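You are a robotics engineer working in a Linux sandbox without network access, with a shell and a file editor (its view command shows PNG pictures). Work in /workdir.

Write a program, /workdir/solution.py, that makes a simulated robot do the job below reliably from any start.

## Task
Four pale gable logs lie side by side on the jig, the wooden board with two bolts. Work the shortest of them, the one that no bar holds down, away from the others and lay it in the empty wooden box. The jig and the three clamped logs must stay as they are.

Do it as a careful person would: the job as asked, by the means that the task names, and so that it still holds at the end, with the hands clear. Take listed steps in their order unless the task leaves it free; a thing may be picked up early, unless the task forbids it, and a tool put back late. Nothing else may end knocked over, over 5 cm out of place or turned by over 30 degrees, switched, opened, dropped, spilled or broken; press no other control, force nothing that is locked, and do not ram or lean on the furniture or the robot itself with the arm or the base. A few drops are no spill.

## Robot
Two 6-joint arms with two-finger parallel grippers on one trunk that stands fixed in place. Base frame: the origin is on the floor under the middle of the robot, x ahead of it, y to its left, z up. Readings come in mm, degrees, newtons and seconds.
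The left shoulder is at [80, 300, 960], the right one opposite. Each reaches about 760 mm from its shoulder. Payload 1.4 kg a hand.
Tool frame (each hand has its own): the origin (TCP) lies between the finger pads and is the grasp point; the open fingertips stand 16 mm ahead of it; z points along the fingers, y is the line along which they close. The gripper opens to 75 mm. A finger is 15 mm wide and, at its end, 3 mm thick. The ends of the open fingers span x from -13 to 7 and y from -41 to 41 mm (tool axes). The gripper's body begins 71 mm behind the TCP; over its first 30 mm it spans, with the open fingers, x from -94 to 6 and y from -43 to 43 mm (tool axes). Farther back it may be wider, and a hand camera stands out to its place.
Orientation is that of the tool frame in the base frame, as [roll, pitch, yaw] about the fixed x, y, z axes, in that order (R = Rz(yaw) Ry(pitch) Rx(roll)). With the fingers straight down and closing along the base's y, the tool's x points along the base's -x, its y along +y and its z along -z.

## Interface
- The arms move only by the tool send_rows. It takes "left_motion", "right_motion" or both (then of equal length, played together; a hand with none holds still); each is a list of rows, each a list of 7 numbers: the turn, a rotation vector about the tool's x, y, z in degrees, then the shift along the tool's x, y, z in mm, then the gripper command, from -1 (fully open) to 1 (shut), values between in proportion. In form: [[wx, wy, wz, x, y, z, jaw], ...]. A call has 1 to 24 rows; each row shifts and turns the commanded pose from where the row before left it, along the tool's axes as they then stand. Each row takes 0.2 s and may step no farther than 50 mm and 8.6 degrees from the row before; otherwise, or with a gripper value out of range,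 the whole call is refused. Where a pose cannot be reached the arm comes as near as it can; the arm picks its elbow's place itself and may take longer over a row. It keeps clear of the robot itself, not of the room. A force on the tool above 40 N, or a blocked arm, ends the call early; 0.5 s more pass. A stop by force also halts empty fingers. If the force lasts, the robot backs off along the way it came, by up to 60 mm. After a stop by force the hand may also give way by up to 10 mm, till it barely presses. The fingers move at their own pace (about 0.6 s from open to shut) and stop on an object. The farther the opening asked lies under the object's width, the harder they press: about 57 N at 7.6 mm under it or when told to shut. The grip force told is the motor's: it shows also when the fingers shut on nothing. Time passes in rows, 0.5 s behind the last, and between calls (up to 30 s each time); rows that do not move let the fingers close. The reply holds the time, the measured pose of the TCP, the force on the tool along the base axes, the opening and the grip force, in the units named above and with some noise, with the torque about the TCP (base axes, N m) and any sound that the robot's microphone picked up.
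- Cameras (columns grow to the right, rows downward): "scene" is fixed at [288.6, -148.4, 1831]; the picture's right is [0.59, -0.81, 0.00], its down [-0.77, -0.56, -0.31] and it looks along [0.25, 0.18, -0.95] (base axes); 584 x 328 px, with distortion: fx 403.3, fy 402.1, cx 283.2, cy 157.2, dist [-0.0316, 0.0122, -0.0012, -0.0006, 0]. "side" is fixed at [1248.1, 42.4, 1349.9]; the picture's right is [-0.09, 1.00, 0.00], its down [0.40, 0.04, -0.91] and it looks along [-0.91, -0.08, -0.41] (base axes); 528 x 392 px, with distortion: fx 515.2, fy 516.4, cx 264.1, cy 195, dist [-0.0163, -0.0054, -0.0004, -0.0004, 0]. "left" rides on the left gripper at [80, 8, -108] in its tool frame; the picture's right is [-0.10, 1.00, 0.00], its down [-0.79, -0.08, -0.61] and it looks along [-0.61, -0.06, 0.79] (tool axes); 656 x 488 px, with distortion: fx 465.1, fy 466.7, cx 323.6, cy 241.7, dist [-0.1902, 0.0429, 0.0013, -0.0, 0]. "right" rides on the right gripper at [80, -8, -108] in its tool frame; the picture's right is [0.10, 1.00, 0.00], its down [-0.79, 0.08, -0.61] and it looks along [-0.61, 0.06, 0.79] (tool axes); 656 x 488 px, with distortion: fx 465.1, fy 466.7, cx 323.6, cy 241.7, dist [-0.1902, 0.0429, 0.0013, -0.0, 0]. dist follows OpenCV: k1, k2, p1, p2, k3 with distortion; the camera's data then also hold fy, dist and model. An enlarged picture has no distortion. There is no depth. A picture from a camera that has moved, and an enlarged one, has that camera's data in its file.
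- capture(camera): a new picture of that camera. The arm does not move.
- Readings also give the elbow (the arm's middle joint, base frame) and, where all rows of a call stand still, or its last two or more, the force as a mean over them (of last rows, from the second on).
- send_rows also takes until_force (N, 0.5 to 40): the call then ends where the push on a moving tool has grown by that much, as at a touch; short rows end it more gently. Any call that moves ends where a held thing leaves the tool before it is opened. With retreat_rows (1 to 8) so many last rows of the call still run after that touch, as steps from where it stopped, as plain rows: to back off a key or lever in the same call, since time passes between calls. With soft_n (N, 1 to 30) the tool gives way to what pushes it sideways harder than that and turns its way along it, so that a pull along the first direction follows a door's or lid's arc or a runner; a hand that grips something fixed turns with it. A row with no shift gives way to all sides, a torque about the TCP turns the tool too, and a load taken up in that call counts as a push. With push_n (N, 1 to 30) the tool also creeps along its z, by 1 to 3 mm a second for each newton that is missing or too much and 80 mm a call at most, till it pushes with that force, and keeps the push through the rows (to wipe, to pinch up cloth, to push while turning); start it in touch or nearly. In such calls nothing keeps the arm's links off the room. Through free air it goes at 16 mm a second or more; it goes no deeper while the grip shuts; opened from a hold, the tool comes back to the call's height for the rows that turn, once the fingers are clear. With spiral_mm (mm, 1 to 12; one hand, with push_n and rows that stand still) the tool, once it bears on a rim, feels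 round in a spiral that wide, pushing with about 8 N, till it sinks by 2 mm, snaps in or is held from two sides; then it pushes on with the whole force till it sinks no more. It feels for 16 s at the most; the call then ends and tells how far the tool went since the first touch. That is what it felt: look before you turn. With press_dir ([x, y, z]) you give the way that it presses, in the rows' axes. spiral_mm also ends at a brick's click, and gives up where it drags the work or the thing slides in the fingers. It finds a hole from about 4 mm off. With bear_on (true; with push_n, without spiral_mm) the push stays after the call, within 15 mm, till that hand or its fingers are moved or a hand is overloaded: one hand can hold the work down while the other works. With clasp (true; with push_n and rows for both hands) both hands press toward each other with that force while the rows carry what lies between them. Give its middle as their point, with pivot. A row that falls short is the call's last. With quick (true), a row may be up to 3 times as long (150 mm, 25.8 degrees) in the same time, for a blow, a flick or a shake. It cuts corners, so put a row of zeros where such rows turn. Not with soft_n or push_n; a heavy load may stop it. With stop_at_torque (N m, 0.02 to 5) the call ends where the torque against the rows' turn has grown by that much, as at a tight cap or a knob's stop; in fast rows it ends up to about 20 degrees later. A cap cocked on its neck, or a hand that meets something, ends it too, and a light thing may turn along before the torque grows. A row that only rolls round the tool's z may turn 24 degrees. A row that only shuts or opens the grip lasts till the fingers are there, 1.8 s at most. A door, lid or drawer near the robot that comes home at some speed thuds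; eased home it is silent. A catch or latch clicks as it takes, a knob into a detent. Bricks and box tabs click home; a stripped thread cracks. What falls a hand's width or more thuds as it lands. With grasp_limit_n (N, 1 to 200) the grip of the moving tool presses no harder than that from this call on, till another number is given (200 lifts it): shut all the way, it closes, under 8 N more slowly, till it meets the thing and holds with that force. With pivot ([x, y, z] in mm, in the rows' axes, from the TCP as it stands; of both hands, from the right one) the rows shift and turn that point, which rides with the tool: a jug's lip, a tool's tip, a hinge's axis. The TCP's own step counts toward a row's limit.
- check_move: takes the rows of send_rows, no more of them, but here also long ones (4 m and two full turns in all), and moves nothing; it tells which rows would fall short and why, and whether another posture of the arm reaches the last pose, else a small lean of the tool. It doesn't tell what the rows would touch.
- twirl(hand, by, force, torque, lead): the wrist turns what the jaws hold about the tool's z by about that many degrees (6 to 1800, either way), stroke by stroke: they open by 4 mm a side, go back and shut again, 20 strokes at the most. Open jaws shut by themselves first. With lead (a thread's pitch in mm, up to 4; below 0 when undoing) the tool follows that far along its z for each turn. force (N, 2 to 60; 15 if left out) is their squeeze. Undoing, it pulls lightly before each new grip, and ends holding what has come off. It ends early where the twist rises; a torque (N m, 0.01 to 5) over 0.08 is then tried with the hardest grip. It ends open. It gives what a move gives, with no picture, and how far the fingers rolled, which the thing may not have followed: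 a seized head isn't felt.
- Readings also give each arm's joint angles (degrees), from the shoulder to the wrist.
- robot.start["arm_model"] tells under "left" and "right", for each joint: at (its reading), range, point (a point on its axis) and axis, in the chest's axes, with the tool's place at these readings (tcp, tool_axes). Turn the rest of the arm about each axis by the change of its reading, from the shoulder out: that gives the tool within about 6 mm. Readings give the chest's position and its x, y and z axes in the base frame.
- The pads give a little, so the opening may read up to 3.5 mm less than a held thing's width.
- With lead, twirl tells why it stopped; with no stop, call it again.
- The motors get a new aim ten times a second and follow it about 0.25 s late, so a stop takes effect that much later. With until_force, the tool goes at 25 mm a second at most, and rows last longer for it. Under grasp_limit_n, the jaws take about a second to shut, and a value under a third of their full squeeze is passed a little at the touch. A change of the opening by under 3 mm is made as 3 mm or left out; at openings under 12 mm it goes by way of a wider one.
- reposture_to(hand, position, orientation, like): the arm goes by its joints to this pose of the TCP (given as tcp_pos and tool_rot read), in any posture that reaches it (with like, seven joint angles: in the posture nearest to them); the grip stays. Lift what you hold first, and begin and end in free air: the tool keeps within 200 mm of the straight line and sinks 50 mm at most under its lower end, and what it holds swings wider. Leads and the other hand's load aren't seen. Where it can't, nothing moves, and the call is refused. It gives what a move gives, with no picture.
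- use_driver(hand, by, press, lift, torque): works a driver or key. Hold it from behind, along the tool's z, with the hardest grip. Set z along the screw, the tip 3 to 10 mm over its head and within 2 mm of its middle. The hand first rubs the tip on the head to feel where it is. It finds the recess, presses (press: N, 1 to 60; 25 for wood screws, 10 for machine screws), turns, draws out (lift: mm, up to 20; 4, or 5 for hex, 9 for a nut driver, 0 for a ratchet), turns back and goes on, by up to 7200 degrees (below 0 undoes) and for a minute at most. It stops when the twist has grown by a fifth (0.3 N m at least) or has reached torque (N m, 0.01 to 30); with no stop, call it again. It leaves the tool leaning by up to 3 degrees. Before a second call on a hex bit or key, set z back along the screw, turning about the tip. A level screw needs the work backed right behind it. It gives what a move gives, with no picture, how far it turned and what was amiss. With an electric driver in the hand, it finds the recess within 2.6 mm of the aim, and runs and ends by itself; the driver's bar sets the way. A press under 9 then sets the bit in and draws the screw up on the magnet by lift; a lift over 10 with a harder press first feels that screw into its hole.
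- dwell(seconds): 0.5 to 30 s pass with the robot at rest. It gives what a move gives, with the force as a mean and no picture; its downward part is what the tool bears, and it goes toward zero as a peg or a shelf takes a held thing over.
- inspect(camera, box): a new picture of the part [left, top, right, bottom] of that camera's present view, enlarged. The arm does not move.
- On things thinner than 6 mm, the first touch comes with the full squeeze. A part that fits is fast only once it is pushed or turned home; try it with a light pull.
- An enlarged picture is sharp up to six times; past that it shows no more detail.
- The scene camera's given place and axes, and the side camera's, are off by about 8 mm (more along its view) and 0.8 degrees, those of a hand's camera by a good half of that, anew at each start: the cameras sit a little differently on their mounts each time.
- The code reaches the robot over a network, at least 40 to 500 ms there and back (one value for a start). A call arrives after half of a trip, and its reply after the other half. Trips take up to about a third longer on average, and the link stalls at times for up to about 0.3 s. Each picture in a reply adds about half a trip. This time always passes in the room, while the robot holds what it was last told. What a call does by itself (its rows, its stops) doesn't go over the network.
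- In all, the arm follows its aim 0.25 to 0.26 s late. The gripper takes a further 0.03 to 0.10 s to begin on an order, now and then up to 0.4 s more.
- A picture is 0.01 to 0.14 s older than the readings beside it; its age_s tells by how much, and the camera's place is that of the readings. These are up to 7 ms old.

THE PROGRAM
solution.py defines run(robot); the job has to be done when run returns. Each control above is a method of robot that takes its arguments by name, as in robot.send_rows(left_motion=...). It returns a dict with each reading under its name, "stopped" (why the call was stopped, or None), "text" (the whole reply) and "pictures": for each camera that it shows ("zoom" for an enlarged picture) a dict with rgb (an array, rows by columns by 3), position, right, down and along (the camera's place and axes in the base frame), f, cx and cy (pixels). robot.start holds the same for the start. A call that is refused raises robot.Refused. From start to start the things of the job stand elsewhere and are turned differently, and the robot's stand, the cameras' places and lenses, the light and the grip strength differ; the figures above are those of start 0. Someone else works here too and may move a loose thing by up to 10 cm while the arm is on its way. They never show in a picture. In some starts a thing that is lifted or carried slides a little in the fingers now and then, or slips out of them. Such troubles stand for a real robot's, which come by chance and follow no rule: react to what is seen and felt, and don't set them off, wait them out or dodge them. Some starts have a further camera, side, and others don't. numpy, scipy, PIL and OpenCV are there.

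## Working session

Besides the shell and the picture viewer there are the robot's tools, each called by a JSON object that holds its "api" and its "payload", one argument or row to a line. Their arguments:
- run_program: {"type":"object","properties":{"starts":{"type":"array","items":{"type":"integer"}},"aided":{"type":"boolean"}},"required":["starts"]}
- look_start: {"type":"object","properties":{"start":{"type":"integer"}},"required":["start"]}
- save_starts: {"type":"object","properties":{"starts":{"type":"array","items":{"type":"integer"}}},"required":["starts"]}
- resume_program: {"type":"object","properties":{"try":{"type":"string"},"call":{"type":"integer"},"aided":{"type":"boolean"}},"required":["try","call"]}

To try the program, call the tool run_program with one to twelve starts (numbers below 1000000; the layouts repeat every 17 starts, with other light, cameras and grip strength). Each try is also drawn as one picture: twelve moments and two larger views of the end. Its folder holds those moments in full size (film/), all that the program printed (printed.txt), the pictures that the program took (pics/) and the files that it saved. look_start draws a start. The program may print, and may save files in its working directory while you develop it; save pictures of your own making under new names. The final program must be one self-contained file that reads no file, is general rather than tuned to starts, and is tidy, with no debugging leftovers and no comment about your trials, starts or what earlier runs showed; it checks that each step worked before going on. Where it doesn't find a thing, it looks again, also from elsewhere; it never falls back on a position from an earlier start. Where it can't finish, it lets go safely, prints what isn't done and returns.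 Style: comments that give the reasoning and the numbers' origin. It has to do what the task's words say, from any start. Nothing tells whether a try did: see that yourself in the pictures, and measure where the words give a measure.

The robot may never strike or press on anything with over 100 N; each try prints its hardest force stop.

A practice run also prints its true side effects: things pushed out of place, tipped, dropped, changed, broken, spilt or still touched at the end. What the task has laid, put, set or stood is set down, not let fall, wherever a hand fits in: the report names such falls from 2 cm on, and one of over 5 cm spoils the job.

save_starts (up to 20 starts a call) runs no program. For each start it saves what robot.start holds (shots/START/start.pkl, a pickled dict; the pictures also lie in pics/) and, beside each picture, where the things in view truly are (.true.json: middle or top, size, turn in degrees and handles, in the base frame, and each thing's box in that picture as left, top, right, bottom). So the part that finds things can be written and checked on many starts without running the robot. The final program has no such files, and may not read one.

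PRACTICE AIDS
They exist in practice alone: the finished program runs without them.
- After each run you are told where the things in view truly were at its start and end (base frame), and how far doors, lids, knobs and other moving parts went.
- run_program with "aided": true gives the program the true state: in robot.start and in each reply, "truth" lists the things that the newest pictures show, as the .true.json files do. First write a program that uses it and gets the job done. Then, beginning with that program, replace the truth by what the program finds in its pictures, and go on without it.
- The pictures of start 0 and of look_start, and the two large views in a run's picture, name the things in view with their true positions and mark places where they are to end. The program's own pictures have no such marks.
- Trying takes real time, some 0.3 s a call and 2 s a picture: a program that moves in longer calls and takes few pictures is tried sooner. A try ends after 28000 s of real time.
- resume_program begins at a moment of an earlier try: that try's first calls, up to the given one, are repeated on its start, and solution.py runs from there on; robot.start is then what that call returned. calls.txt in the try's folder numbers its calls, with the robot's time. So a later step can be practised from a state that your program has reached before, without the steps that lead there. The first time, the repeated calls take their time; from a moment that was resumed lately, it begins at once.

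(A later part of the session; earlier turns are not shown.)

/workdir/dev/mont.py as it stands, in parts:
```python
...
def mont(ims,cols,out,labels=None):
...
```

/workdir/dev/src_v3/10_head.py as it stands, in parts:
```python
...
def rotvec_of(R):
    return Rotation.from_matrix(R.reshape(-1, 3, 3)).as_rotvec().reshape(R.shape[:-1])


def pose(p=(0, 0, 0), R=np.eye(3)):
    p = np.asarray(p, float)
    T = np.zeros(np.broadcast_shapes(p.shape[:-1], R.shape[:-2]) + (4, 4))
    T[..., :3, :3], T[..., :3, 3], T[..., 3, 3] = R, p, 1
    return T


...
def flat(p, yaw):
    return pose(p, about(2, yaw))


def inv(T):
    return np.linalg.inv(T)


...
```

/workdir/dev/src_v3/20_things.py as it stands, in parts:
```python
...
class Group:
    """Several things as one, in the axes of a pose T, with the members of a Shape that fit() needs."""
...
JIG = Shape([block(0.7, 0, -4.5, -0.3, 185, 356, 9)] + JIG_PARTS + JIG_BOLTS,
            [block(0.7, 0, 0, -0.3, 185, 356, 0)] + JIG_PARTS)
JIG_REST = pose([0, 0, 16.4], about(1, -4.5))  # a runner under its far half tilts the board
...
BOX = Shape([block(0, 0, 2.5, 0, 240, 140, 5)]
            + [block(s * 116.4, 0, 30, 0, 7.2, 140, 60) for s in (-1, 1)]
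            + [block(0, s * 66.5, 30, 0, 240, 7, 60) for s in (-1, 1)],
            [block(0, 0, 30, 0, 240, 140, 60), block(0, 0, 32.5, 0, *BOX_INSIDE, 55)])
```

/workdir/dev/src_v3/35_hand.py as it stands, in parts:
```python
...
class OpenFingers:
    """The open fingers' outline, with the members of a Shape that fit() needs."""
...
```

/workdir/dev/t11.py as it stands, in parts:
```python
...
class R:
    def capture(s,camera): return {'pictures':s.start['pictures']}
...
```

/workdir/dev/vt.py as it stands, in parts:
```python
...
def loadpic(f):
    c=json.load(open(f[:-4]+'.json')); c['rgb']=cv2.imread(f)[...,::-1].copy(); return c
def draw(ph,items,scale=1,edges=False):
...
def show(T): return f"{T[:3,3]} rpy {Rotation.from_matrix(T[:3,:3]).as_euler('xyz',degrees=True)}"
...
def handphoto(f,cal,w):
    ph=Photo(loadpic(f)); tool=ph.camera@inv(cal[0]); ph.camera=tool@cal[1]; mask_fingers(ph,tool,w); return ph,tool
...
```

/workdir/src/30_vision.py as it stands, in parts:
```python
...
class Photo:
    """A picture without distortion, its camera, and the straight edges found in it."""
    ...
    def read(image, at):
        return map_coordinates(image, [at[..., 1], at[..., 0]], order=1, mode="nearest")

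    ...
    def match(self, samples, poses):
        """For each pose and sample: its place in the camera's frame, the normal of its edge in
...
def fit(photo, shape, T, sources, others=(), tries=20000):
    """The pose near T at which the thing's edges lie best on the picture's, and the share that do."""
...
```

View /workdir/runs/022_start6/film.png

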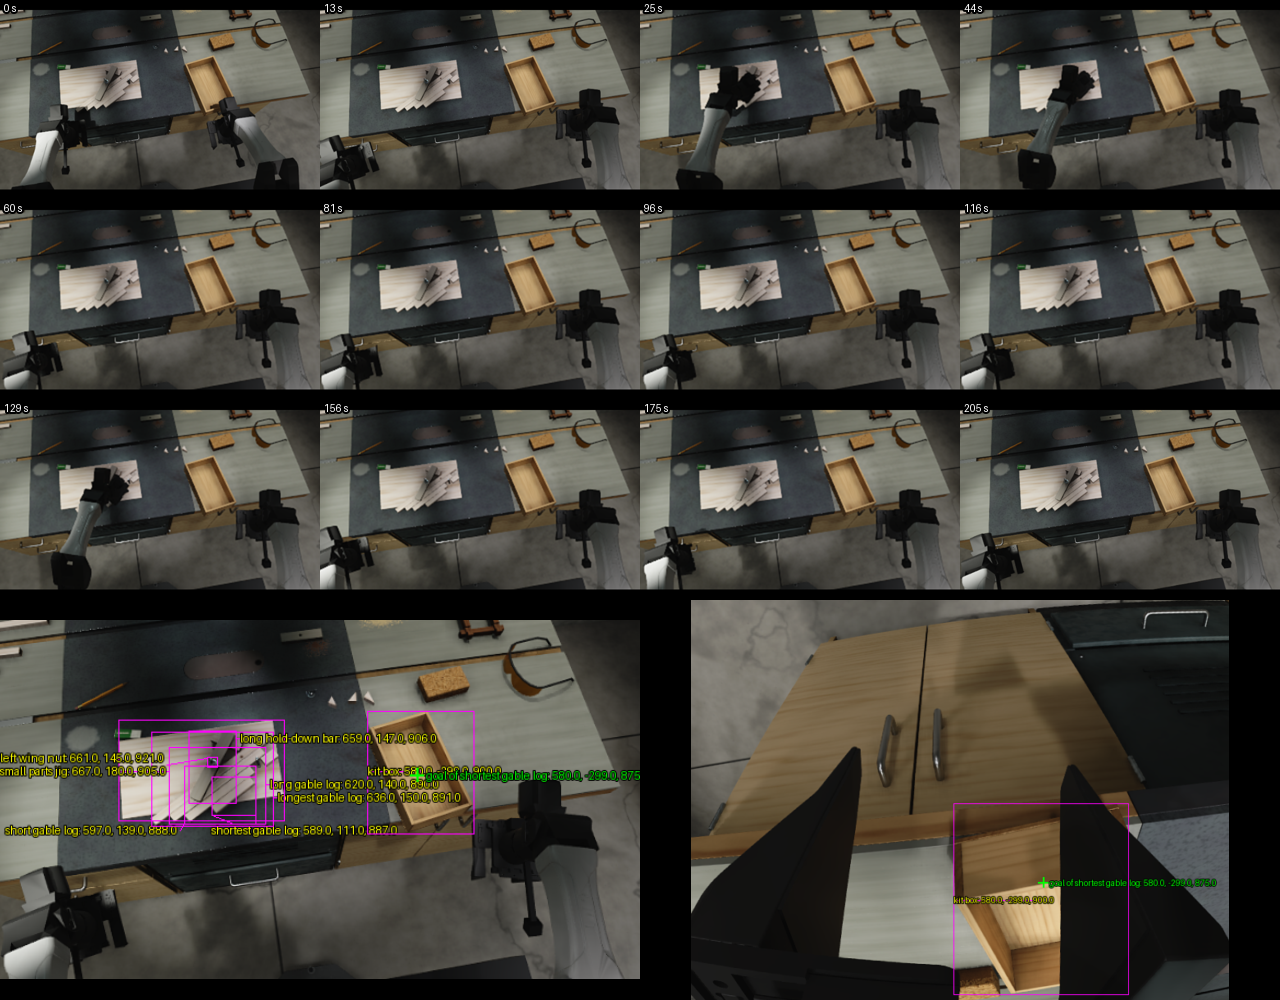

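```bash
cd /workdir && cat dev/mont.py; python dev/mont.py 2>&1 | head; ls runs/022_start6 | head -30; ls runs/022_start6/pics | head -40
```

```text
import sys,cv2,numpy as np
def mont(ims,cols,out,labels=None):
    h=max(i.shape[0] for i in ims); w=max(i.shape[1] for i in ims)
    rows=(len(ims)+cols-1)//cols
    M=np.zeros((rows*h,cols*w,3),np.uint8)
    for k,i in enumerate(ims):
        r,c=divmod(k,cols)
        M[r*h:r*h+i.shape[0],c*w:c*w+i.shape[1]]=i
        if labels: cv2.putText(M,str(labels[k]),(c*w+5,r*h+20),0,0.6,(0,255,255),2)
    cv2.imwrite(out,M)
if __name__=='__main__':
    out=sys.argv[1]; cols=int(sys.argv[2]); sc=float(sys.argv[3])
    fs=sys.argv[4:]
    mont([cv2.resize(cv2.imread(f),None,fx=sc,fy=sc,interpolation=cv2.INTER_AREA if sc<1 else cv2.INTER_CUBIC) for f in fs],cols,out,[f.replace('/pics','').replace('shots/','')[-28:] for f in fs])
Traceback (most recent call last):
  File "/workdir/dev/mont.py", line 12, in <module>
    out=sys.argv[1]; cols=int(sys.argv[2]); sc=float(sys.argv[3])
        ~~~~~~~~^^^
IndexError: list index out of range
calls.txt
f001.jpg
f002.jpg
f003.jpg
f004.jpg
f005.jpg
f006.jpg
f007.jpg
f008.jpg
f009.jpg
f010.jpg
f011.jpg
f012.jpg
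f013.jpg
f014.jpg
f015.jpg
f016.jpg
f017.jpg
f018.jpg
f019.jpg
f020.jpg
f021.jpg
f022.jpg
f023.jpg
f024.jpg
f025.jpg
f026.jpg
f027.jpg
f028.jpg
f029.jpg
000_left.json
000_left.png
000_right.json
000_right.png
000_scene.json
000_scene.png
000_side.json
000_side.png
003_left.json
003_left.png
007_right.json
007_right.png
008_scene.json
008_scene.png
009_zoom.json
009_zoom.png
010_scene.json
010_scene.png
011_zoom.json
011_zoom.png
012_scene.json
012_scene.png
013_zoom.json
013_zoom.png
014_zoom.json
014_zoom.png
019_left.json
019_left.png
021_left.json
021_left.png
028_left.json
028_left.png
043_zoom.json
043_zoom.png
044_zoom.json
044_zoom.png
045_zoom.json
045_zoom.png
051_left.json
051_left.png
```

```bash
cd /workdir/runs/022_start6 && python ../../dev/mont.py /tmp/m.jpg 3 0.8 f007.jpg f009.jpg f011.jpg f012.jpg f013.jpg f016.jpg f021.jpg f023.jpg f031.jpg
```

```text
(no output)
```

View /tmp/m.jpg

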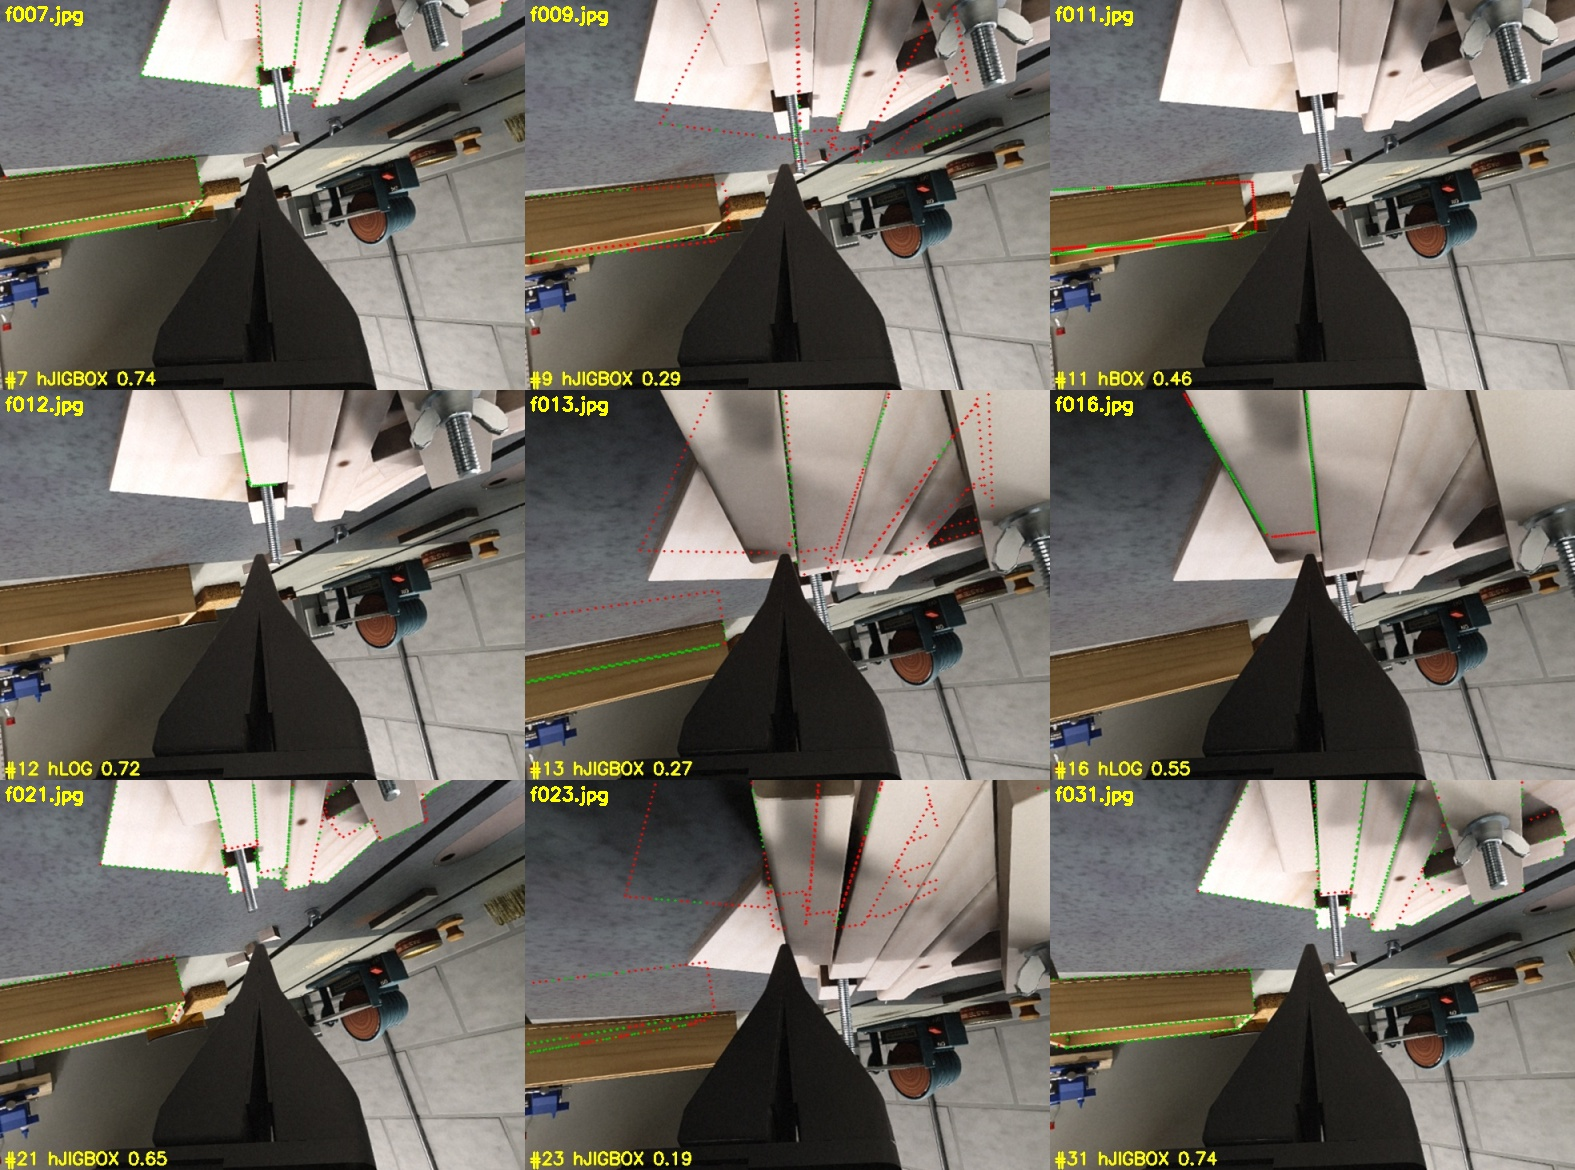

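```bash
cd /workdir/runs/022_start6 && cat pics/019_left.json; echo; sed -n 1,62p calls.txt | cut -c1-200; cat ../../dev/vt.py | head -40
```

```text
{"position": [523.5, 229.6, 1004.7], "right": [0.8826, 0.447, 0.146], "down": [-0.0342, -0.2484, 0.968], "along": [0.4689, -0.8594, -0.2039], "f": 465.1, "cx": 323.6, "cy": 241.7, "fy": 466.7, "dist": [-0.1902, 0.0429, 0.0013, -0.0, 0], "model": "radial", "age_s": 0.083}
1 2.4 s send_rows
2 4.7 s send_rows
3 4.8 s capture
4 7.3 s send_rows
5 9.3 s send_rows
6 9.5 s capture
7 10.2 s capture
8 12.5 s inspect
9 13.2 s capture
10 15.5 s inspect
11 16.1 s capture
12 16.6 s inspect
13 17.1 s inspect
14 19.0 s send_rows
15 20.5 s send_rows
16 24.9 s send_rows
17 25.1 s capture
18 27.9 s send_rows
19 28.0 s capture
20 31.0 s send_rows
21 32.2 s send_rows
22 33.3 s send_rows
23 34.3 s send_rows
24 35.2 s send_rows
25 35.4 s capture
26 38.3 s send_rows
27 39.4 s send_rows
28 40.9 s send_rows
29 42.6 s send_rows
30 44.1 s send_rows
31 45.5 s send_rows
32 47.2 s send_rows
33 48.9 s send_rows
34 53.9 s send_rows
35 54.9 s send_rows
36 56.4 s send_rows
37 56.5 s inspect
38 57.1 s inspect
39 57.7 s inspect
40 59.6 s send_rows
41 61.1 s send_rows
42 65.2 s send_rows
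43 65.4 s capture
44 68.2 s send_rows
45 69.3 s send_rows
46 69.4 s capture
47 75.5 s send_rows
48 76.3 s send_rows
49 77.8 s send_rows
50 77.9 s inspect
51 78.6 s inspect
52 79.2 s inspect
53 81.1 s send_rows
54 82.5 s send_rows
55 86.9 s send_rows
56 87.0 s capture
57 89.5 s send_rows
58 89.7 s capture
59 95.7 s send_rows
60 96.7 s send_rows
61 98.2 s send_rows
62 98.3 s inspect
import sys,glob,pickle,json,time,os
sys.path.insert(0,'/workdir/dev')
from mont import mont
for f in sorted(glob.glob('/workdir/src/[1-8]*.py')): exec(compile(open(f).read(),f,'exec'))
np.set_printoptions(precision=1,suppress=True,linewidth=200)
def loadpic(f):
    c=json.load(open(f[:-4]+'.json')); c['rgb']=cv2.imread(f)[...,::-1].copy(); return c
def draw(ph,items,scale=1,edges=False):
    im=cv2.resize(np.ascontiguousarray(ph.rgb[...,::-1]),None,fx=scale,fy=scale,interpolation=cv2.INTER_CUBIC)
    if edges:
        for (x,y),t in zip(ph.edge_at,ph.edge_trust): im[int(np.clip((y+.5)*scale,0,im.shape[0]-1)),int(np.clip((x+.5)*scale,0,im.shape[1]-1))]=(255,int(255*t),0)
    for sh,T in items:
        s=ph.samples(sh,T,[i for i in items if i[0] is not sh],400)
        if not len(s[0]): continue
        _,_,miss,_,_=ph.match(s,T[None])
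        for (x,y),m in zip(ph.project(apply(T,s[0])),np.linalg.norm(miss[0],axis=1)):
            cv2.circle(im,(int(((x+.5)*scale-.5)*16),int(((y+.5)*scale-.5)*16)),16,(0,200,0) if m<1.5 else (0,0,255),-1,cv2.LINE_AA,4)
    return im
def show(T): return f"{T[:3,3]} rpy {Rotation.from_matrix(T[:3,:3]).as_euler('xyz',degrees=True)}"
def rtool(rep,side): return pose(rep[side+'_tcp_pos'],Rotation.from_euler('xyz',rep[side+'_tool_rot'],degrees=True).as_matrix())
def calib(s,side):
    d=pickle.load(open(f'/workdir/shots/{s}/start.pkl','rb')); ph=Photo(d['pictures'][side]); M=inv(rtool(d,side))@ph.camera; ph.camera=M
    F,sc=fit(ph,OpenFingers(75),np.eye(4),[(M[:3,3],.45,5.)],tries=4000)
    return M,inv(F)@M
def handphoto(f,cal,w):
    ph=Photo(loadpic(f)); tool=ph.camera@inv(cal[0]); ph.camera=tool@cal[1]; mask_fingers(ph,tool,w); return ph,tool
def truth(s):
    T={}
    for c in ['scene','side','left','right']:
        for t in json.load(open(f'/workdir/shots/{s}/pics/000_{c}.true.json'))['things']:
            if 'centre' in t: T.setdefault(t['name'],t)
    j=T['small parts jig']['centre']; b=T['kit box']
    return flat([j[0]+1.5,j[1],870],0)@JIG_REST, flat([*b['centre'][:2],870],b['yaw'])
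```

```bash
cd /workdir && ls runs/022_start6/pics | grep left.png | tr '\n' ' '; cat > dev/t20.py <<'E'
exec(open('/workdir/dev/vt.py').read())
d='/workdir/runs/022_start6/pics/'
p0=loadpic(d+'003_left.png'); ph=Photo(p0)
given=pose([80,8,-108],Rotation.from_matrix(np.array([[-0.10,1,0],[-0.79,-0.08,-0.61],[-0.61,-0.06,0.79]]).T).as_matrix())
ph.camera=given
F,sc=fit(ph,OpenFingers(75),np.eye(4),[(given[:3,3],.45,5.)],tries=4000)
cal=(given,inv(F)@given); print(sc,show(F))
jig=flat([668.5,180,870],0.3)@JIG_REST; box=flat([580,-299,870],-170)
ims=[];lab=[]
fs=sorted(glob.glob(d+'*_left.png'))[2:]
for f in fs[:9]:
    ph,tool=handphoto(f,cal,0)
    G=Group([(JIG,jig),(BOX,box)],jig)
    res=[]
    for k in range(4):
        seen,share=fit(ph,G,jig,[(tool[:3,3],4,16)],[],40000)
        c=jig@inv(seen); t=c@tool
        res.append((share,t,c))
    res.sort(key=lambda r:-r[0])
    print(f[-12:],'read',tool[:3,3])
    for share,t,c in res: print('    %.2f'%share,(t-tool)[:3,3],np.degrees(rotvec_of(t[:3,:3]@tool[:3,:3].T)))
    ph.camera=res[0][2]@ph.camera
    ims.append(cv2.resize(draw(ph,[(JIG,jig),(BOX,box)]),None,fx=.8,fy=.8,interpolation=cv2.INTER_AREA)); lab.append(f[-12:]+' %.2f'%res[0][0])
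mont(ims,3,'/tmp/m.jpg',lab)
E
python dev/t20.py
```

```text
000_left.png 003_left.png 019_left.png 021_left.png 028_left.png 051_left.png 054_left.png 067_left.png 069_left.png 082_left.png 084_left.png 096_left.png 099_left.png 101_left.png 124_left.png 126_left.png 138_left.png 140_left.png 146_left.png 0.9007758 [-3.5  0.5 -2.9] rpy [-0.1 -0.2  0.2]
019_left.png read [586.6 114.5 975. ]
    0.74 [-5.4 -2.8 12.1] [-1.3 -5.1  1. ]
    0.74 [-5.4 -2.8 12.1] [-1.3 -5.1  1. ]
    0.74 [-5.4 -2.8 12.1] [-1.3 -5.1  1. ]
    0.73 [-5.4 -2.8 12.1] [-1.3 -5.1  1. ]
021_left.png read [605.3  96.4 920.5]
    0.75 [ 4.6 -5.5 38.4] [-2.7 -9.6  1. ]
    0.75 [ 4.6 -5.5 38.4] [-2.7 -9.6  1. ]
    0.75 [ 4.7 -5.4 38.4] [-2.7 -9.5  1. ]
    0.74 [ 4.6 -5.4 38.5] [-2.7 -9.6  1. ]
028_left.png read [622.8  88.4 903.2]
    0.70 [-15.4  -1.5   9.8] [-1.5 -4.8  0.8]
    0.70 [-15.4  -1.5   9.8] [-1.5 -4.8  0.8]
    0.69 [-15.4  -1.5   9.8] [-1.5 -4.8  0.8]
    0.69 [-15.4  -1.5   9.8] [-1.5 -4.8  0.8]
051_left.png read [592.9 114.8 952.9]
    0.72 [ 7.1 -7.7 42.8] [ -3.1 -10.1   1.1]
    0.72 [ 7.1 -7.7 42.8] [ -3.1 -10.1   1.1]
    0.72 [ 7.  -7.5 42.7] [ -3.2 -10.2   1.1]
    0.69 [ 7.3 -6.7 42.3] [ -3.5 -10.    1.1]
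054_left.png read [601.8  93.5 903.8]
    0.64 [-14.7  -0.5   7.2] [-1.5 -5.1  1. ]
    0.63 [-14.7  -0.5   7.2] [-1.5 -5.1  1. ]
    0.63 [-14.7  -0.5   7.2] [-1.5 -5.1  1. ]
    0.63 [-14.7  -0.5   7.2] [-1.5 -5.1  1. ]
067_left.png read [576.4 118.9 922.8]
    0.66 [12.3 -7.2 45.5] [ -2.9 -10.3   1.4]
    0.65 [12.6 -7.2 45.4] [ -2.9 -10.1   1.4]
    0.37 [17.1 -6.  38.6] [-3.4 -7.9  1.8]
    0.37 [19.6 -9.5 44.6] [-2.4 -5.8  1.7]
069_left.png read [591.4  90.8 894. ]
    0.61 [-12.9   0.3   6. ] [-1.4 -5.2  1.1]
    0.61 [-14.1   1.7   6.1] [-1.4 -5.2  0.9]
    0.61 [-13.9   1.6   6. ] [-1.4 -5.2  0.9]
    0.60 [-12.8   0.3   6.1] [-1.4 -5.1  1.1]
082_left.png read [573.9 116.4 925.1]
    0.74 [ 6.6 -5.6 33.7] [-2.3 -9.3  1.2]
    0.74 [ 6.6 -5.7 33.8] [-2.3 -9.3  1.2]
    0.74 [ 6.6 -5.7 33.8] [-2.3 -9.3  1.2]
    0.70 [ 6.9 -5.5 34.1] [-2.5 -9.   1.2]
084_left.png read [598.2  89.5 905.4]
    0.63 [-13.4  -0.2   6.7] [-1.4 -5.   1.1]
    0.63 [-13.5  -0.2   6.7] [-1.4 -5.   1.1]
    0.63 [-13.5  -0.2   6.7] [-1.4 -5.   1.1]
    0.63 [-13.4  -0.2   6.7] [-1.4 -5.   1.1]
```

View /tmp/m.jpg

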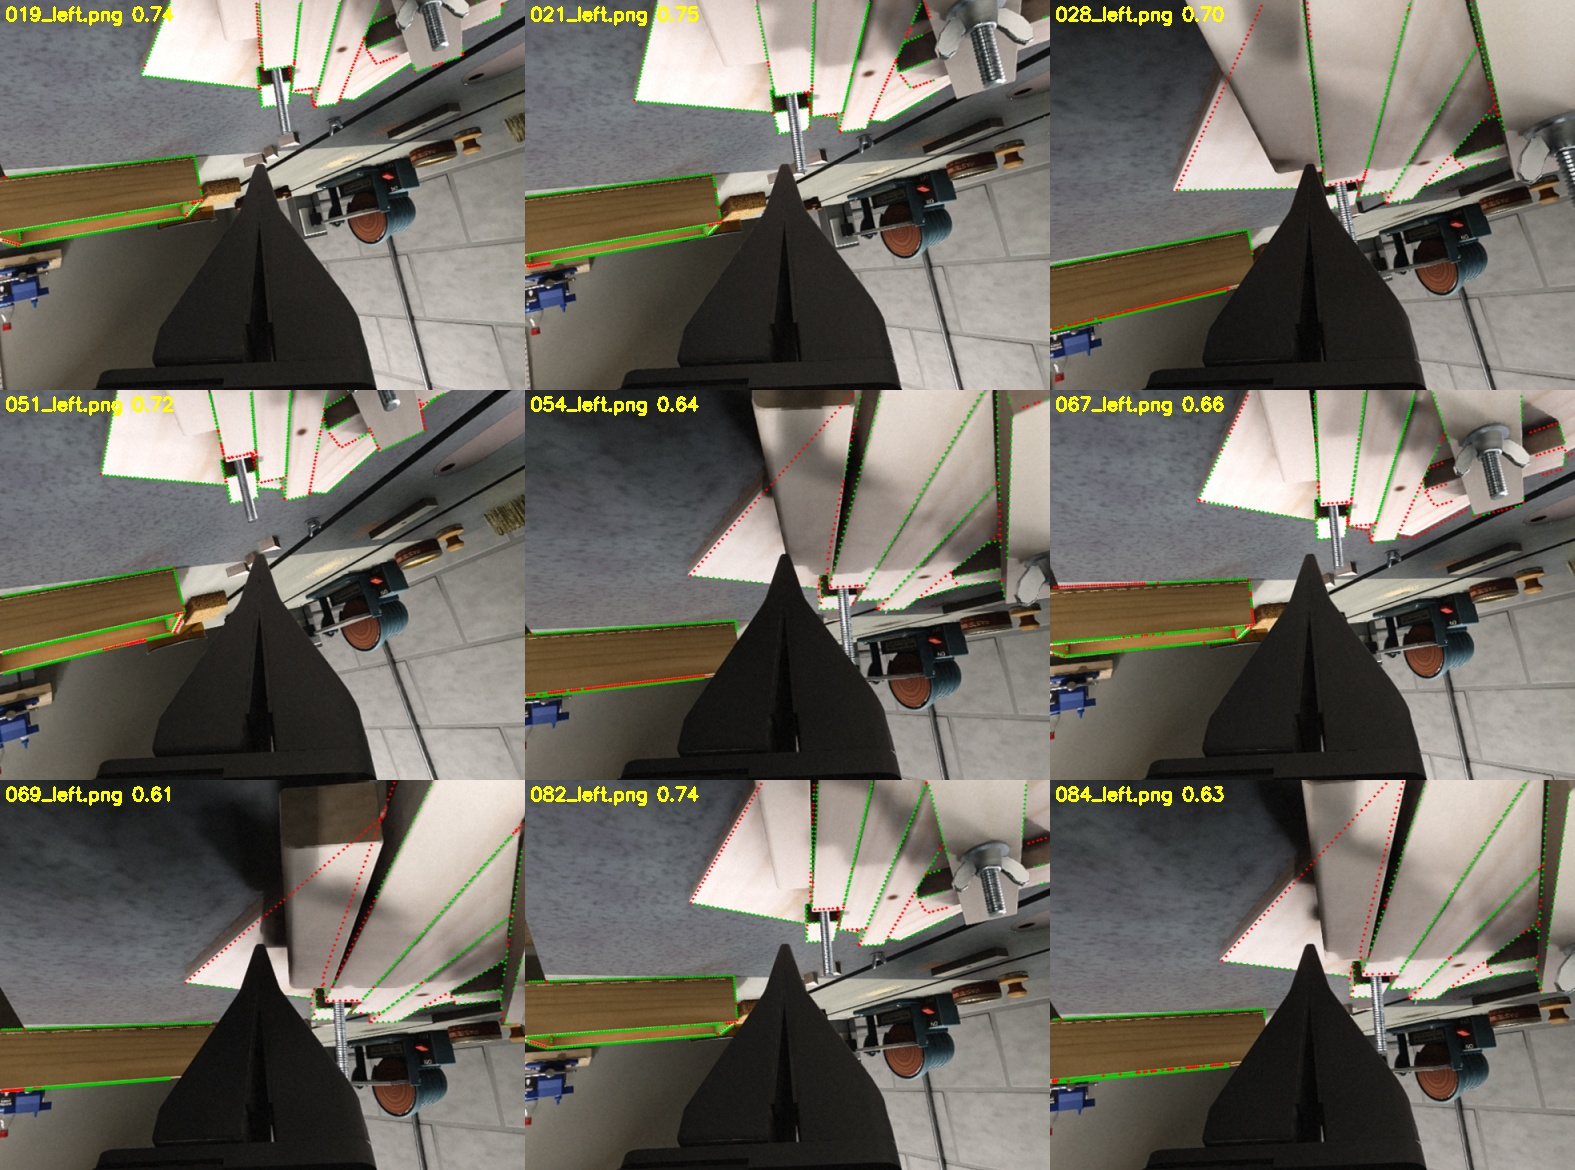

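```bash
cd /workdir && cat > dev/errs.py <<'E'
import sys,glob,re,numpy as np
np.set_printoptions(precision=1,suppress=True,linewidth=200)
def nums(s): return np.array([float(x) for x in re.findall(r'-?\d+\.?\d*(?:e-?\d+)?',s)])
for d in sorted(sum([glob.glob('/workdir/runs/'+a+'*') for a in sys.argv[1:]],[])):
    try: lines=open(d+'/log.txt').read().split('\n')
    except: continue
    out=[];q=None;side='';prev={}
    for l in lines:
        m=re.match(r'    (\w) move to .* q (\[.*?\]) lead',l)
        if m: side=m[1]; q=nums(m[2])
        m=re.match(r'  sight ([\d.]+) error (\[.*?\]) (\[.*?\])',l)
        if m and float(m[1])>0:
            e,r=nums(m[2]),nums(m[3])
            out.append((side,q[1],q[2],e[2],r[1]))
    print(d.split('/')[-1],' '.join(f"{s}{a:.0f}/{b:.0f}:{z:.0f},{r:.0f}" for s,a,b,z,r in out)[:330])
E
python dev/errs.py 016_ 017_ 019_ 022_
```

```text
016_start3 l39/55:-0,-1 l45/52:0,-0 l48/53:1,-0 l6/105:6,1 l12/108:3,-0 l16/107:2,-1 l54/40:-3,0 r41/50:1,0 r42/57:-2,-0 r21/90:0,0 r28/88:0,0 r33/84:0,0 r35/61:0,-0 r36/73:-0,-0
016_start7 l42/52:-10,4 l44/56:-10,4 l48/54:-10,4 l18/88:-7,4 l20/94:-7,4 l23/96:-7,4 l27/87:-5,2 r42/56:-16,4 r47/53:-16,5 l45/44:-9,2 l49/45:-9,2 l52/45:-8,2 l36/70:10,-1 r39/60:-17,4 r43/59:-16,4 r48/55:-16,5 r49/38:-13,4 r48/53:-15,5
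017_start17 l47/43:-3,2 l51/44:-3,2 l54/42:-3,2 l17/92:-1,1 l21/95:-1,1 l24/96:-1,1 l29/87:-4,1 r49/44:-3,-1 r52/44:-4,-1 r55/42:-2,-1 r51/33:1,-1 r58/34:-1,-2
017_start18 l34/61:-6,2 l35/69:-6,2 l37/71:-6,2 l10/101:-3,1 l14/104:-3,1 l16/106:-4,1 l25/90:-9,2 r40/55:0,-2 r45/55:0,-2 r48/54:-0,-2 r43/45:-1,-1 r38/67:-1,-1
017_start19 l39/55:-15,4 l38/63:-16,4 l41/63:-16,4 l2/107:-12,4 l6/112:-12,4 l10/113:-12,4 l46/56:-19,3 r31/65:3,-2 r31/65:-2,-2 r34/69:4,-2 r50/36:2,-2 r50/36:-0,-2 r50/44:2,-2 r50/44:-0,-2 r52/45:2,-2 r52/45:0,-2 r31/66:3,-1 r31/78:3,-1
017_start21 l44/48:-8,4 l46/52:-8,4 l49/52:-8,4 l24/81:-3,4 l26/87:-4,4 l28/90:-4,4 l48/55:-6,2 r31/70:5,-1 r38/68:4,-2 r43/64:4,-2 r52/33:2,-2 r58/32:2,-2
017_start22 l33/64:-11,4 l36/68:-12,4 l38/68:-12,4 l3/107:-8,4 l7/110:-8,4 l11/112:-8,4 l-2/113:-7,5 l4/116:-9,4 l8/116:-9,4 l31/80:-11,4 r34/65:-0,-2 r40/64:-0,-2 r42/64:-0,-2 r51/33:0,-1 r56/35:1,-1
017_start23 l49/41:12,-5 l58/34:8,-5 l62/33:8,-5 l13/100:15,-5 l19/102:14,-5 l23/101:14,-5 l58/36:7,-4 r45/44:-10,4 r45/44:-14,4 r39/61:-12,4 r39/61:-15,4 r41/63:-11,4 r41/63:-12,3 r39/50:-7,4 r37/68:-8,4
019_start25 l45/44:-3,1 l57/31:-4,1 l59/32:-3,1 l18/91:-1,1 l22/94:-1,1 l25/94:-1,1 l53/40:-3,1 r33/69:5,-1 r50/49:2,-3 r57/41:2,-3 r53/32:4,-2 r58/33:3,-2
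019_start26 l38/55:6,-3 l50/45:5,-3 l53/44:7,-3 l7/106:7,-3 l13/108:7,-3 l16/108:8,-3 l46/58:6,-2 r47/39:2,-1 r47/39:-7,-1 r46/47:1,-1 r46/47:-8,-1 r48/50:-2,-2 r48/50:-4,-3 r43/44:4,-2 r50/43:2,-2 r53/42:-0,-1 r42/45:2,-1 r47/49:2,-2
019_start27 l45/48:-4,-1 l52/42:-3,-1 l54/42:-3,-1 l15/95:5,-1 l15/95:-5,-1 l19/98:-1,-1 l23/98:-1,-1 l55/38:-1,-1 r44/53:3,-1 r50/50:2,-1 r54/47:2,-1 r54/33:4,-1 r60/33:3,-1
019_start28 l37/56:3,-0 l39/62:3,0 l42/63:3,0 l9/102:7,-1 l14/105:6,-1 l18/105:5,-1 l53/35:-3,1 l57/34:-4,1
019_start29 l33/64:-10,5 l35/69:-10,5 l38/69:-10,5 l4/106:-8,5 l8/110:-8,5 l11/112:-8,5 l21/94:-9,4 r44/50:2,-2 r45/57:2,-2 r47/56:2,-2 r51/33:-2,1 r55/36:-2,1
019_start31 l46/45:-8,4 l47/51:-8,4 l50/50:-7,4 l12/100:-2,5 l16/104:-4,4 l20/103:-5,4 l52/46:-10,3 r22/89:6,-2 r35/76:4,-2 r48/46:5,-2 r59/33:4,-2 r62/33:5,-2 r56/31:9,-0 r60/34:6,-2
022_start11 l33/65:4,-0 l39/64:4,0 l42/65:4,0 l9/103:8,-1 l15/105:7,-1 l18/105:7,-1 l57/29:0,1 l59/32:-2,1
022_start12 l36/60:-10,5 l35/69:-12,5 l38/68:-11,5 l6/106:-9,5 l11/109:-9,5 l14/110:-10,5 l28/88:-12,4 r41/58:1,-2 r43/60:2,-2 r45/62:1,-2 r53/34:-3,1 r48/50:-4,1
022_start16 l37/56:0,-1 l45/52:-0,-1 l48/52:-0,-1 l17/87:2,-1 l22/89:2,-1 l24/91:2,-1 l47/52:-1,0 r38/64:-10,-0 r44/59:-11,-0 r49/56:-10,-0 r29/74:-7,1 r29/82:-6,1
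022_start6 l43/52:12,-5 l60/32:17,-5 l60/32:24,-5 l61/34:28,-5 l61/34:16,-5 l55/33:41,-11 l58/34:45,-11 l56/36:34,-9 l55/38:32,-9 l60/34:37,-8 l60/34:12,-8 l61/33:3,-5 l61/33:3,-5 l55/32:39,-11 l55/32:39,-11 l57/34:36,-9 l61/34:38,-10
022_start8 l45/50:-4,1 l45/56:-3,2 l49/54:-3,2 l15/96:1,2 l21/98:-1,1 l24/97:-1,1 l54/40:-2,0 r34/70:6,-3 r44/62:6,-2 r47/61:5,-2 r54/33:4,-2 r58/34:4,-2
022_start9 l39/55:6,-2 l47/51:6,-2 l50/50:6,-3 l8/105:8,-2 l15/106:7,-3 l17/107:8,-3 l53/46:5,-2 r42/48:-1,-1 r42/48:-3,-1 r39/62:-2,-2 r39/62:-3,-2 r42/64:-5,-2 r42/64:-3,-2 r43/48:1,-2 r46/51:1,-2
```

```bash
cd /workdir && cp solution.py /tmp/solution_keep.py && cat > solution.py <<'E'
import numpy as np
def run(robot):
    def show(tag,r): print(tag,r['time_s'],r['left_tcp_pos'],r['left_tool_rot'],r['left_joint angles'],r['left_force'],r['left_moment'])
    show('start',robot.start)
    for k in range(3):
        r=robot.capture(camera='left'); show('cap',r); print('   age',r['pictures']['left'].get('age_s'))
    r=robot.dwell(seconds=2); show('dwell',r)
    r=robot.capture(camera='left'); show('cap',r)
    r=robot.capture(camera='side'); r=robot.inspect(camera='side',box=[200,100,460,330])
    for d in (3,3,-3,-3):
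        r=robot.send_rows(left_motion=[[0,0,0,0,0,d,1]]*2); show('mv',r)
        r=robot.capture(camera='left'); show('cap',r)
E
```

```text
(no output)
```

{"api": "resume_program", "payload": {
  "try": "022_start6",
  "call": 18
}}

```text
start 6: the program crashed; ended at 28 s after 1 calls; force stops 0; side effects: none; picture: runs/023_start6/film.png
truly, at the start (base frame, mm): shortest gable log middle [586.0, 121.0, 887.0], turned -60.0 degrees; kit box top [580.0, -299.0, 875.0], turned -170.0 degrees; short gable log middle [602.0, 131.0, 888.0], turned -60.0 degrees; long gable log middle [619.0, 141.0, 890.0], turned -60.0 degrees; kit box middle [580.0, -299.0, 900.0], turned -170.0 degrees; longest gable log middle [636.0, 151.0, 891.0], turned -60.0 degrees; small parts jig middle [667.0, 180.0, 905.0], turned -90.0 degrees; long hold-down bar middle [659.0, 147.0, 906.0], turned -33.0 degrees; left wing nut middle [661.0, 145.0, 921.0], turned -90.0 degrees; heel block middle [717.0, 111.0, 897.0], turned -120.0 degrees; heel block middle [665.0, 21.0, 893.0], turned -60.0 degrees; eraser middle [785.0, 340.0, 876.0], turned -102.0 degrees
truly, at the end (base frame, mm): shortest gable log middle [586.0, 121.0, 887.0], turned -60.0 degrees; kit box top [580.0, -299.0, 875.0], turned -170.0 degrees; short gable log middle [602.0, 131.0, 888.0], turned -60.0 degrees; long gable log middle [619.0, 141.0, 890.0], turned -60.0 degrees; left wing nut middle [661.0, 145.0, 921.0], turned -90.0 degrees; long hold-down bar middle [659.0, 147.0, 906.0], turned -33.0 degrees; longest gable log middle [636.0, 151.0, 891.0], turned -60.0 degrees; heel block middle [665.0, 21.0, 893.0], turned -60.0 degrees; heel block middle [717.0, 111.0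, 897.0], turned -120.0 degrees; small parts jig middle [667.0, 180.0, 905.0], turned -90.0 degrees; kit box middle [580.0, -299.0, 900.0], turned -170.0 degrees; right wing nut middle [830.0, -100.0, 878.0], turned -90.0 degrees; pine offcut middle [794.0, -150.0, 877.0], turned -125.0 degrees; eraser middle [785.0, 340.0, 876.0], turned -102.0 degrees; pine offcut middle [800.0, -195.0, 877.0], turned -9.0 degrees; table insert middle [950.0, 100.0, 865.0], turned -90.0 degrees
start 27.9 [602.6, 97.8, 919.3] [179.5, 36.6, 119.5] [16.1, 60.1, 0.0, 31.6, 59.9, 65.8, -38.0] [12.4, -2.4, 2.7] [0.06, 0.12, -0.04]
Traceback (most recent call last):
  File "solution.py", line 6, in run
    r=robot.capture(camera='left'); show('cap',r); print('   age',r['pictures']['left'].get('age_s'))
                                    ~~~~^^^^^^^^^
  File "solution.py", line 3, in show
    def show(tag,r): print(tag,r['time_s'],r['left_tcp_pos'],r['left_tool_rot'],r['left_joint angles'],r['left_force'],r['left_moment'])
                               ~^^^^^^^^^^
KeyError: 'time_s'
```

```bash
cd /workdir && cat > solution.py <<'E'
import numpy as np
def run(robot):
    def show(tag,r): print(tag,r['time_s'],r['left_tcp_pos'],r['left_tool_rot'],r['left_joint angles'],r['left_force'],r['left_moment'])
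    def cap():
        p=robot.capture(camera='left')['pictures']['left']; print('  cap',p['position'],p.get('age_s'))
    show('start',robot.start)
    for k in range(4): cap()
    r=robot.dwell(seconds=2); show('dwell',r); cap()
    r=robot.capture(camera='side')
    for d in (3,3,-3,-3):
        r=robot.send_rows(left_motion=[[0,0,0,0,0,d,1]]*2); show('mv',r)
        cap()
E
```

```text
(no output)
```

{"api": "resume_program", "payload": {
  "try": "022_start6",
  "call": 18
}}

```text
start 6: the program ran to its end; ended at 37 s after 15 calls; force stops 0; side effects: none; picture: runs/024_start6/film.png
truly, at the start (base frame, mm): shortest gable log middle [586.0, 121.0, 887.0], turned -60.0 degrees; kit box top [580.0, -299.0, 875.0], turned -170.0 degrees; short gable log middle [602.0, 131.0, 888.0], turned -60.0 degrees; long gable log middle [619.0, 141.0, 890.0], turned -60.0 degrees; kit box middle [580.0, -299.0, 900.0], turned -170.0 degrees; longest gable log middle [636.0, 151.0, 891.0], turned -60.0 degrees; small parts jig middle [667.0, 180.0, 905.0], turned -90.0 degrees; long hold-down bar middle [659.0, 147.0, 906.0], turned -33.0 degrees; left wing nut middle [661.0, 145.0, 921.0], turned -90.0 degrees; heel block middle [717.0, 111.0, 897.0], turned -120.0 degrees; heel block middle [665.0, 21.0, 893.0], turned -60.0 degrees; eraser middle [785.0, 340.0, 876.0], turned -102.0 degrees
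truly, at the end (base frame, mm): shortest gable log middle [586.0, 121.0, 887.0], turned -60.0 degrees; kit box top [580.0, -299.0, 875.0], turned -170.0 degrees; short gable log middle [602.0, 131.0, 888.0], turned -60.0 degrees; long gable log middle [619.0, 141.0, 890.0], turned -60.0 degrees; longest gable log middle [636.0, 151.0, 891.0], turned -60.0 degrees; left wing nut middle [661.0, 145.0, 921.0], turned -90.0 degrees; long hold-down bar middle [659.0, 147.0, 906.0], turned -33.0 degrees; heel block middle [665.0, 21.0, 893.0], turned -60.0 degrees; small parts jig middle [667.0, 180.0, 905.0], turned -90.0 degrees; heel block middle [717.0, 111.0, 897.0], turned -120.0 degrees; kit box middle [580.0, -299.0, 900.0], turned -170.0 degrees; right wing nut middle [830.0, -100.0, 878.0], turned -90.0 degrees; pine offcut middle [794.0, -150.0, 877.0], turned -125.0 degrees; eraser middle [785.0, 340.0, 876.0], turned -102.0 degrees; pine offcut middle [800.0, -195.0, 877.0], turned -9.0 degrees; table insert middle [950.0, 100.0, 865.0], turned -90.0 degrees
start 27.9 [602.6, 97.8, 919.3] [179.5, 36.6, 119.5] [16.1, 60.1, 0.0, 31.6, 59.9, 65.8, -38.0] [12.4, -2.4, 2.7] [0.06, 0.12, -0.04]
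  cap [547.7 212.  958.5] 0.1
  cap [548.2 211.6 959.6] 0.085
  cap [548.1 211.7 959.3] 0.094
  cap [548.1 211.7 959.4] 0.09
dwell 31.4 [604.0, 97.0, 919.4] [179.2, 36.9, 119.3] [16.1, 60.2, 0.0, 31.5, 59.6, 65.7, -38.0] [8.1, -2.0, 2.4] [0.06, 0.05, 0.0]
  cap [547.6 211.8 957.3] 0.076
mv 32.9 [606.3, 93.5, 918.6] [178.9, 37.2, 119.0] [16.4, 61.3, 0.0, 29.7, 59.9, 65.8, -37.9] [6.6, -1.0, 2.7] [0.03, 0.07, -0.03]
  cap [550.1 208.5 955.7] 0.076
mv 34.2 [609.0, 89.2, 915.6] [178.6, 37.7, 118.7] [16.7, 61.8, 0.0, 29.8, 58.7, 65.8, -37.5] [4.5, -0.5, 1.9] [0.02, 0.03, -0.09]
  cap [552.1 204.8 952. ] 0.083
mv 35.5 [606.8, 91.3, 911.4] [179.2, 37.1, 119.2] [16.6, 61.5, 0.0, 30.9, 58.6, 65.7, -37.6] [-6.5, 1.7, -2.2] [-0.03, -0.07, -0.01]
  cap [550.2 206.3 949.2] 0.1
mv 36.8 [604.0, 93.9, 910.9] [179.6, 36.8, 119.6] [16.4, 60.3, 0.0, 33.2, 58.0, 65.7, -37.6] [-5.0, 0.9, -3.7] [0.0, -0.04, 0.02]
  cap [547.4 208.5 949.2] 0.088
```

```bash
cd /workdir && ls runs/024_start6/pics; sed -e "s#^fs=.*#fs=sorted(glob.glob('/workdir/runs/024_start6/pics/*_left.png'))[-9:]#" -e 's/range(4)/range(2)/' dev/t20.py > dev/t21.py && python dev/t21.py
```

```text
025_left.json
025_left.png
026_left.json
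026_left.png
027_left.json
027_left.png
028_left.json
028_left.png
031_left.json
031_left.png
032_side.json
032_side.png
034_left.json
034_left.png
036_left.json
036_left.png
038_left.json
038_left.png
041_left.json
041_left.png
0.9007758 [-3.5  0.5 -2.9] rpy [-0.1 -0.2  0.2]
025_left.png read [605.3  96.4 920.5]
    0.76 [ 4.6 -5.4 38.4] [-2.7 -9.6  1. ]
    0.76 [ 4.6 -5.5 38.4] [-2.7 -9.6  1. ]
026_left.png read [606.   95.9 922.1]
    0.75 [ 1.3 -4.1 30.9] [-2.4 -8.6  1.1]
    0.74 [ 1.3 -4.3 30.9] [-2.4 -8.6  1.1]
027_left.png read [605.9  96.1 921.6]
    0.77 [-2.5 -3.  24. ] [-2.  -7.5  1.1]
    0.76 [-2.5 -3.  24. ] [-2.  -7.5  1.1]
028_left.png read [605.9  96.  921.8]
    0.76 [-7.2 -1.4 15.3] [-1.6 -6.2  1. ]
    0.75 [-7.1 -1.5 15.3] [-1.6 -6.2  1. ]
031_left.png read [605.1  96.2 919. ]
    0.74 [-12.5   0.3   7.3] [-1.3 -5.   1. ]
    0.73 [-12.5   0.3   7.3] [-1.3 -5.   1. ]
034_left.png read [607.6  92.6 918.2]
    0.74 [-14.1   0.6   6.7] [-1.3 -5.   1. ]
    0.74 [-14.    0.6   6.7] [-1.3 -5.   1. ]
036_left.png read [609.7  88.7 915.4]
    0.71 [-14.7   0.6   6.8] [-1.4 -5.   1. ]
    0.70 [-14.7   0.6   6.8] [-1.4 -5.   1. ]
038_left.png read [607.5  90.5 911.5]
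    0.66 [-15.4  -0.3   6.5] [-1.4 -5.   0.9]
    0.66 [-15.4  -0.3   6.5] [-1.4 -5.   0.9]
041_left.png read [604.7  92.9 910.7]
    0.67 [-14.6  -2.1   6.7] [-1.4 -5.   0.8]
    0.67 [-14.6  -2.1   6.8] [-1.4 -4.9  0.8]
```

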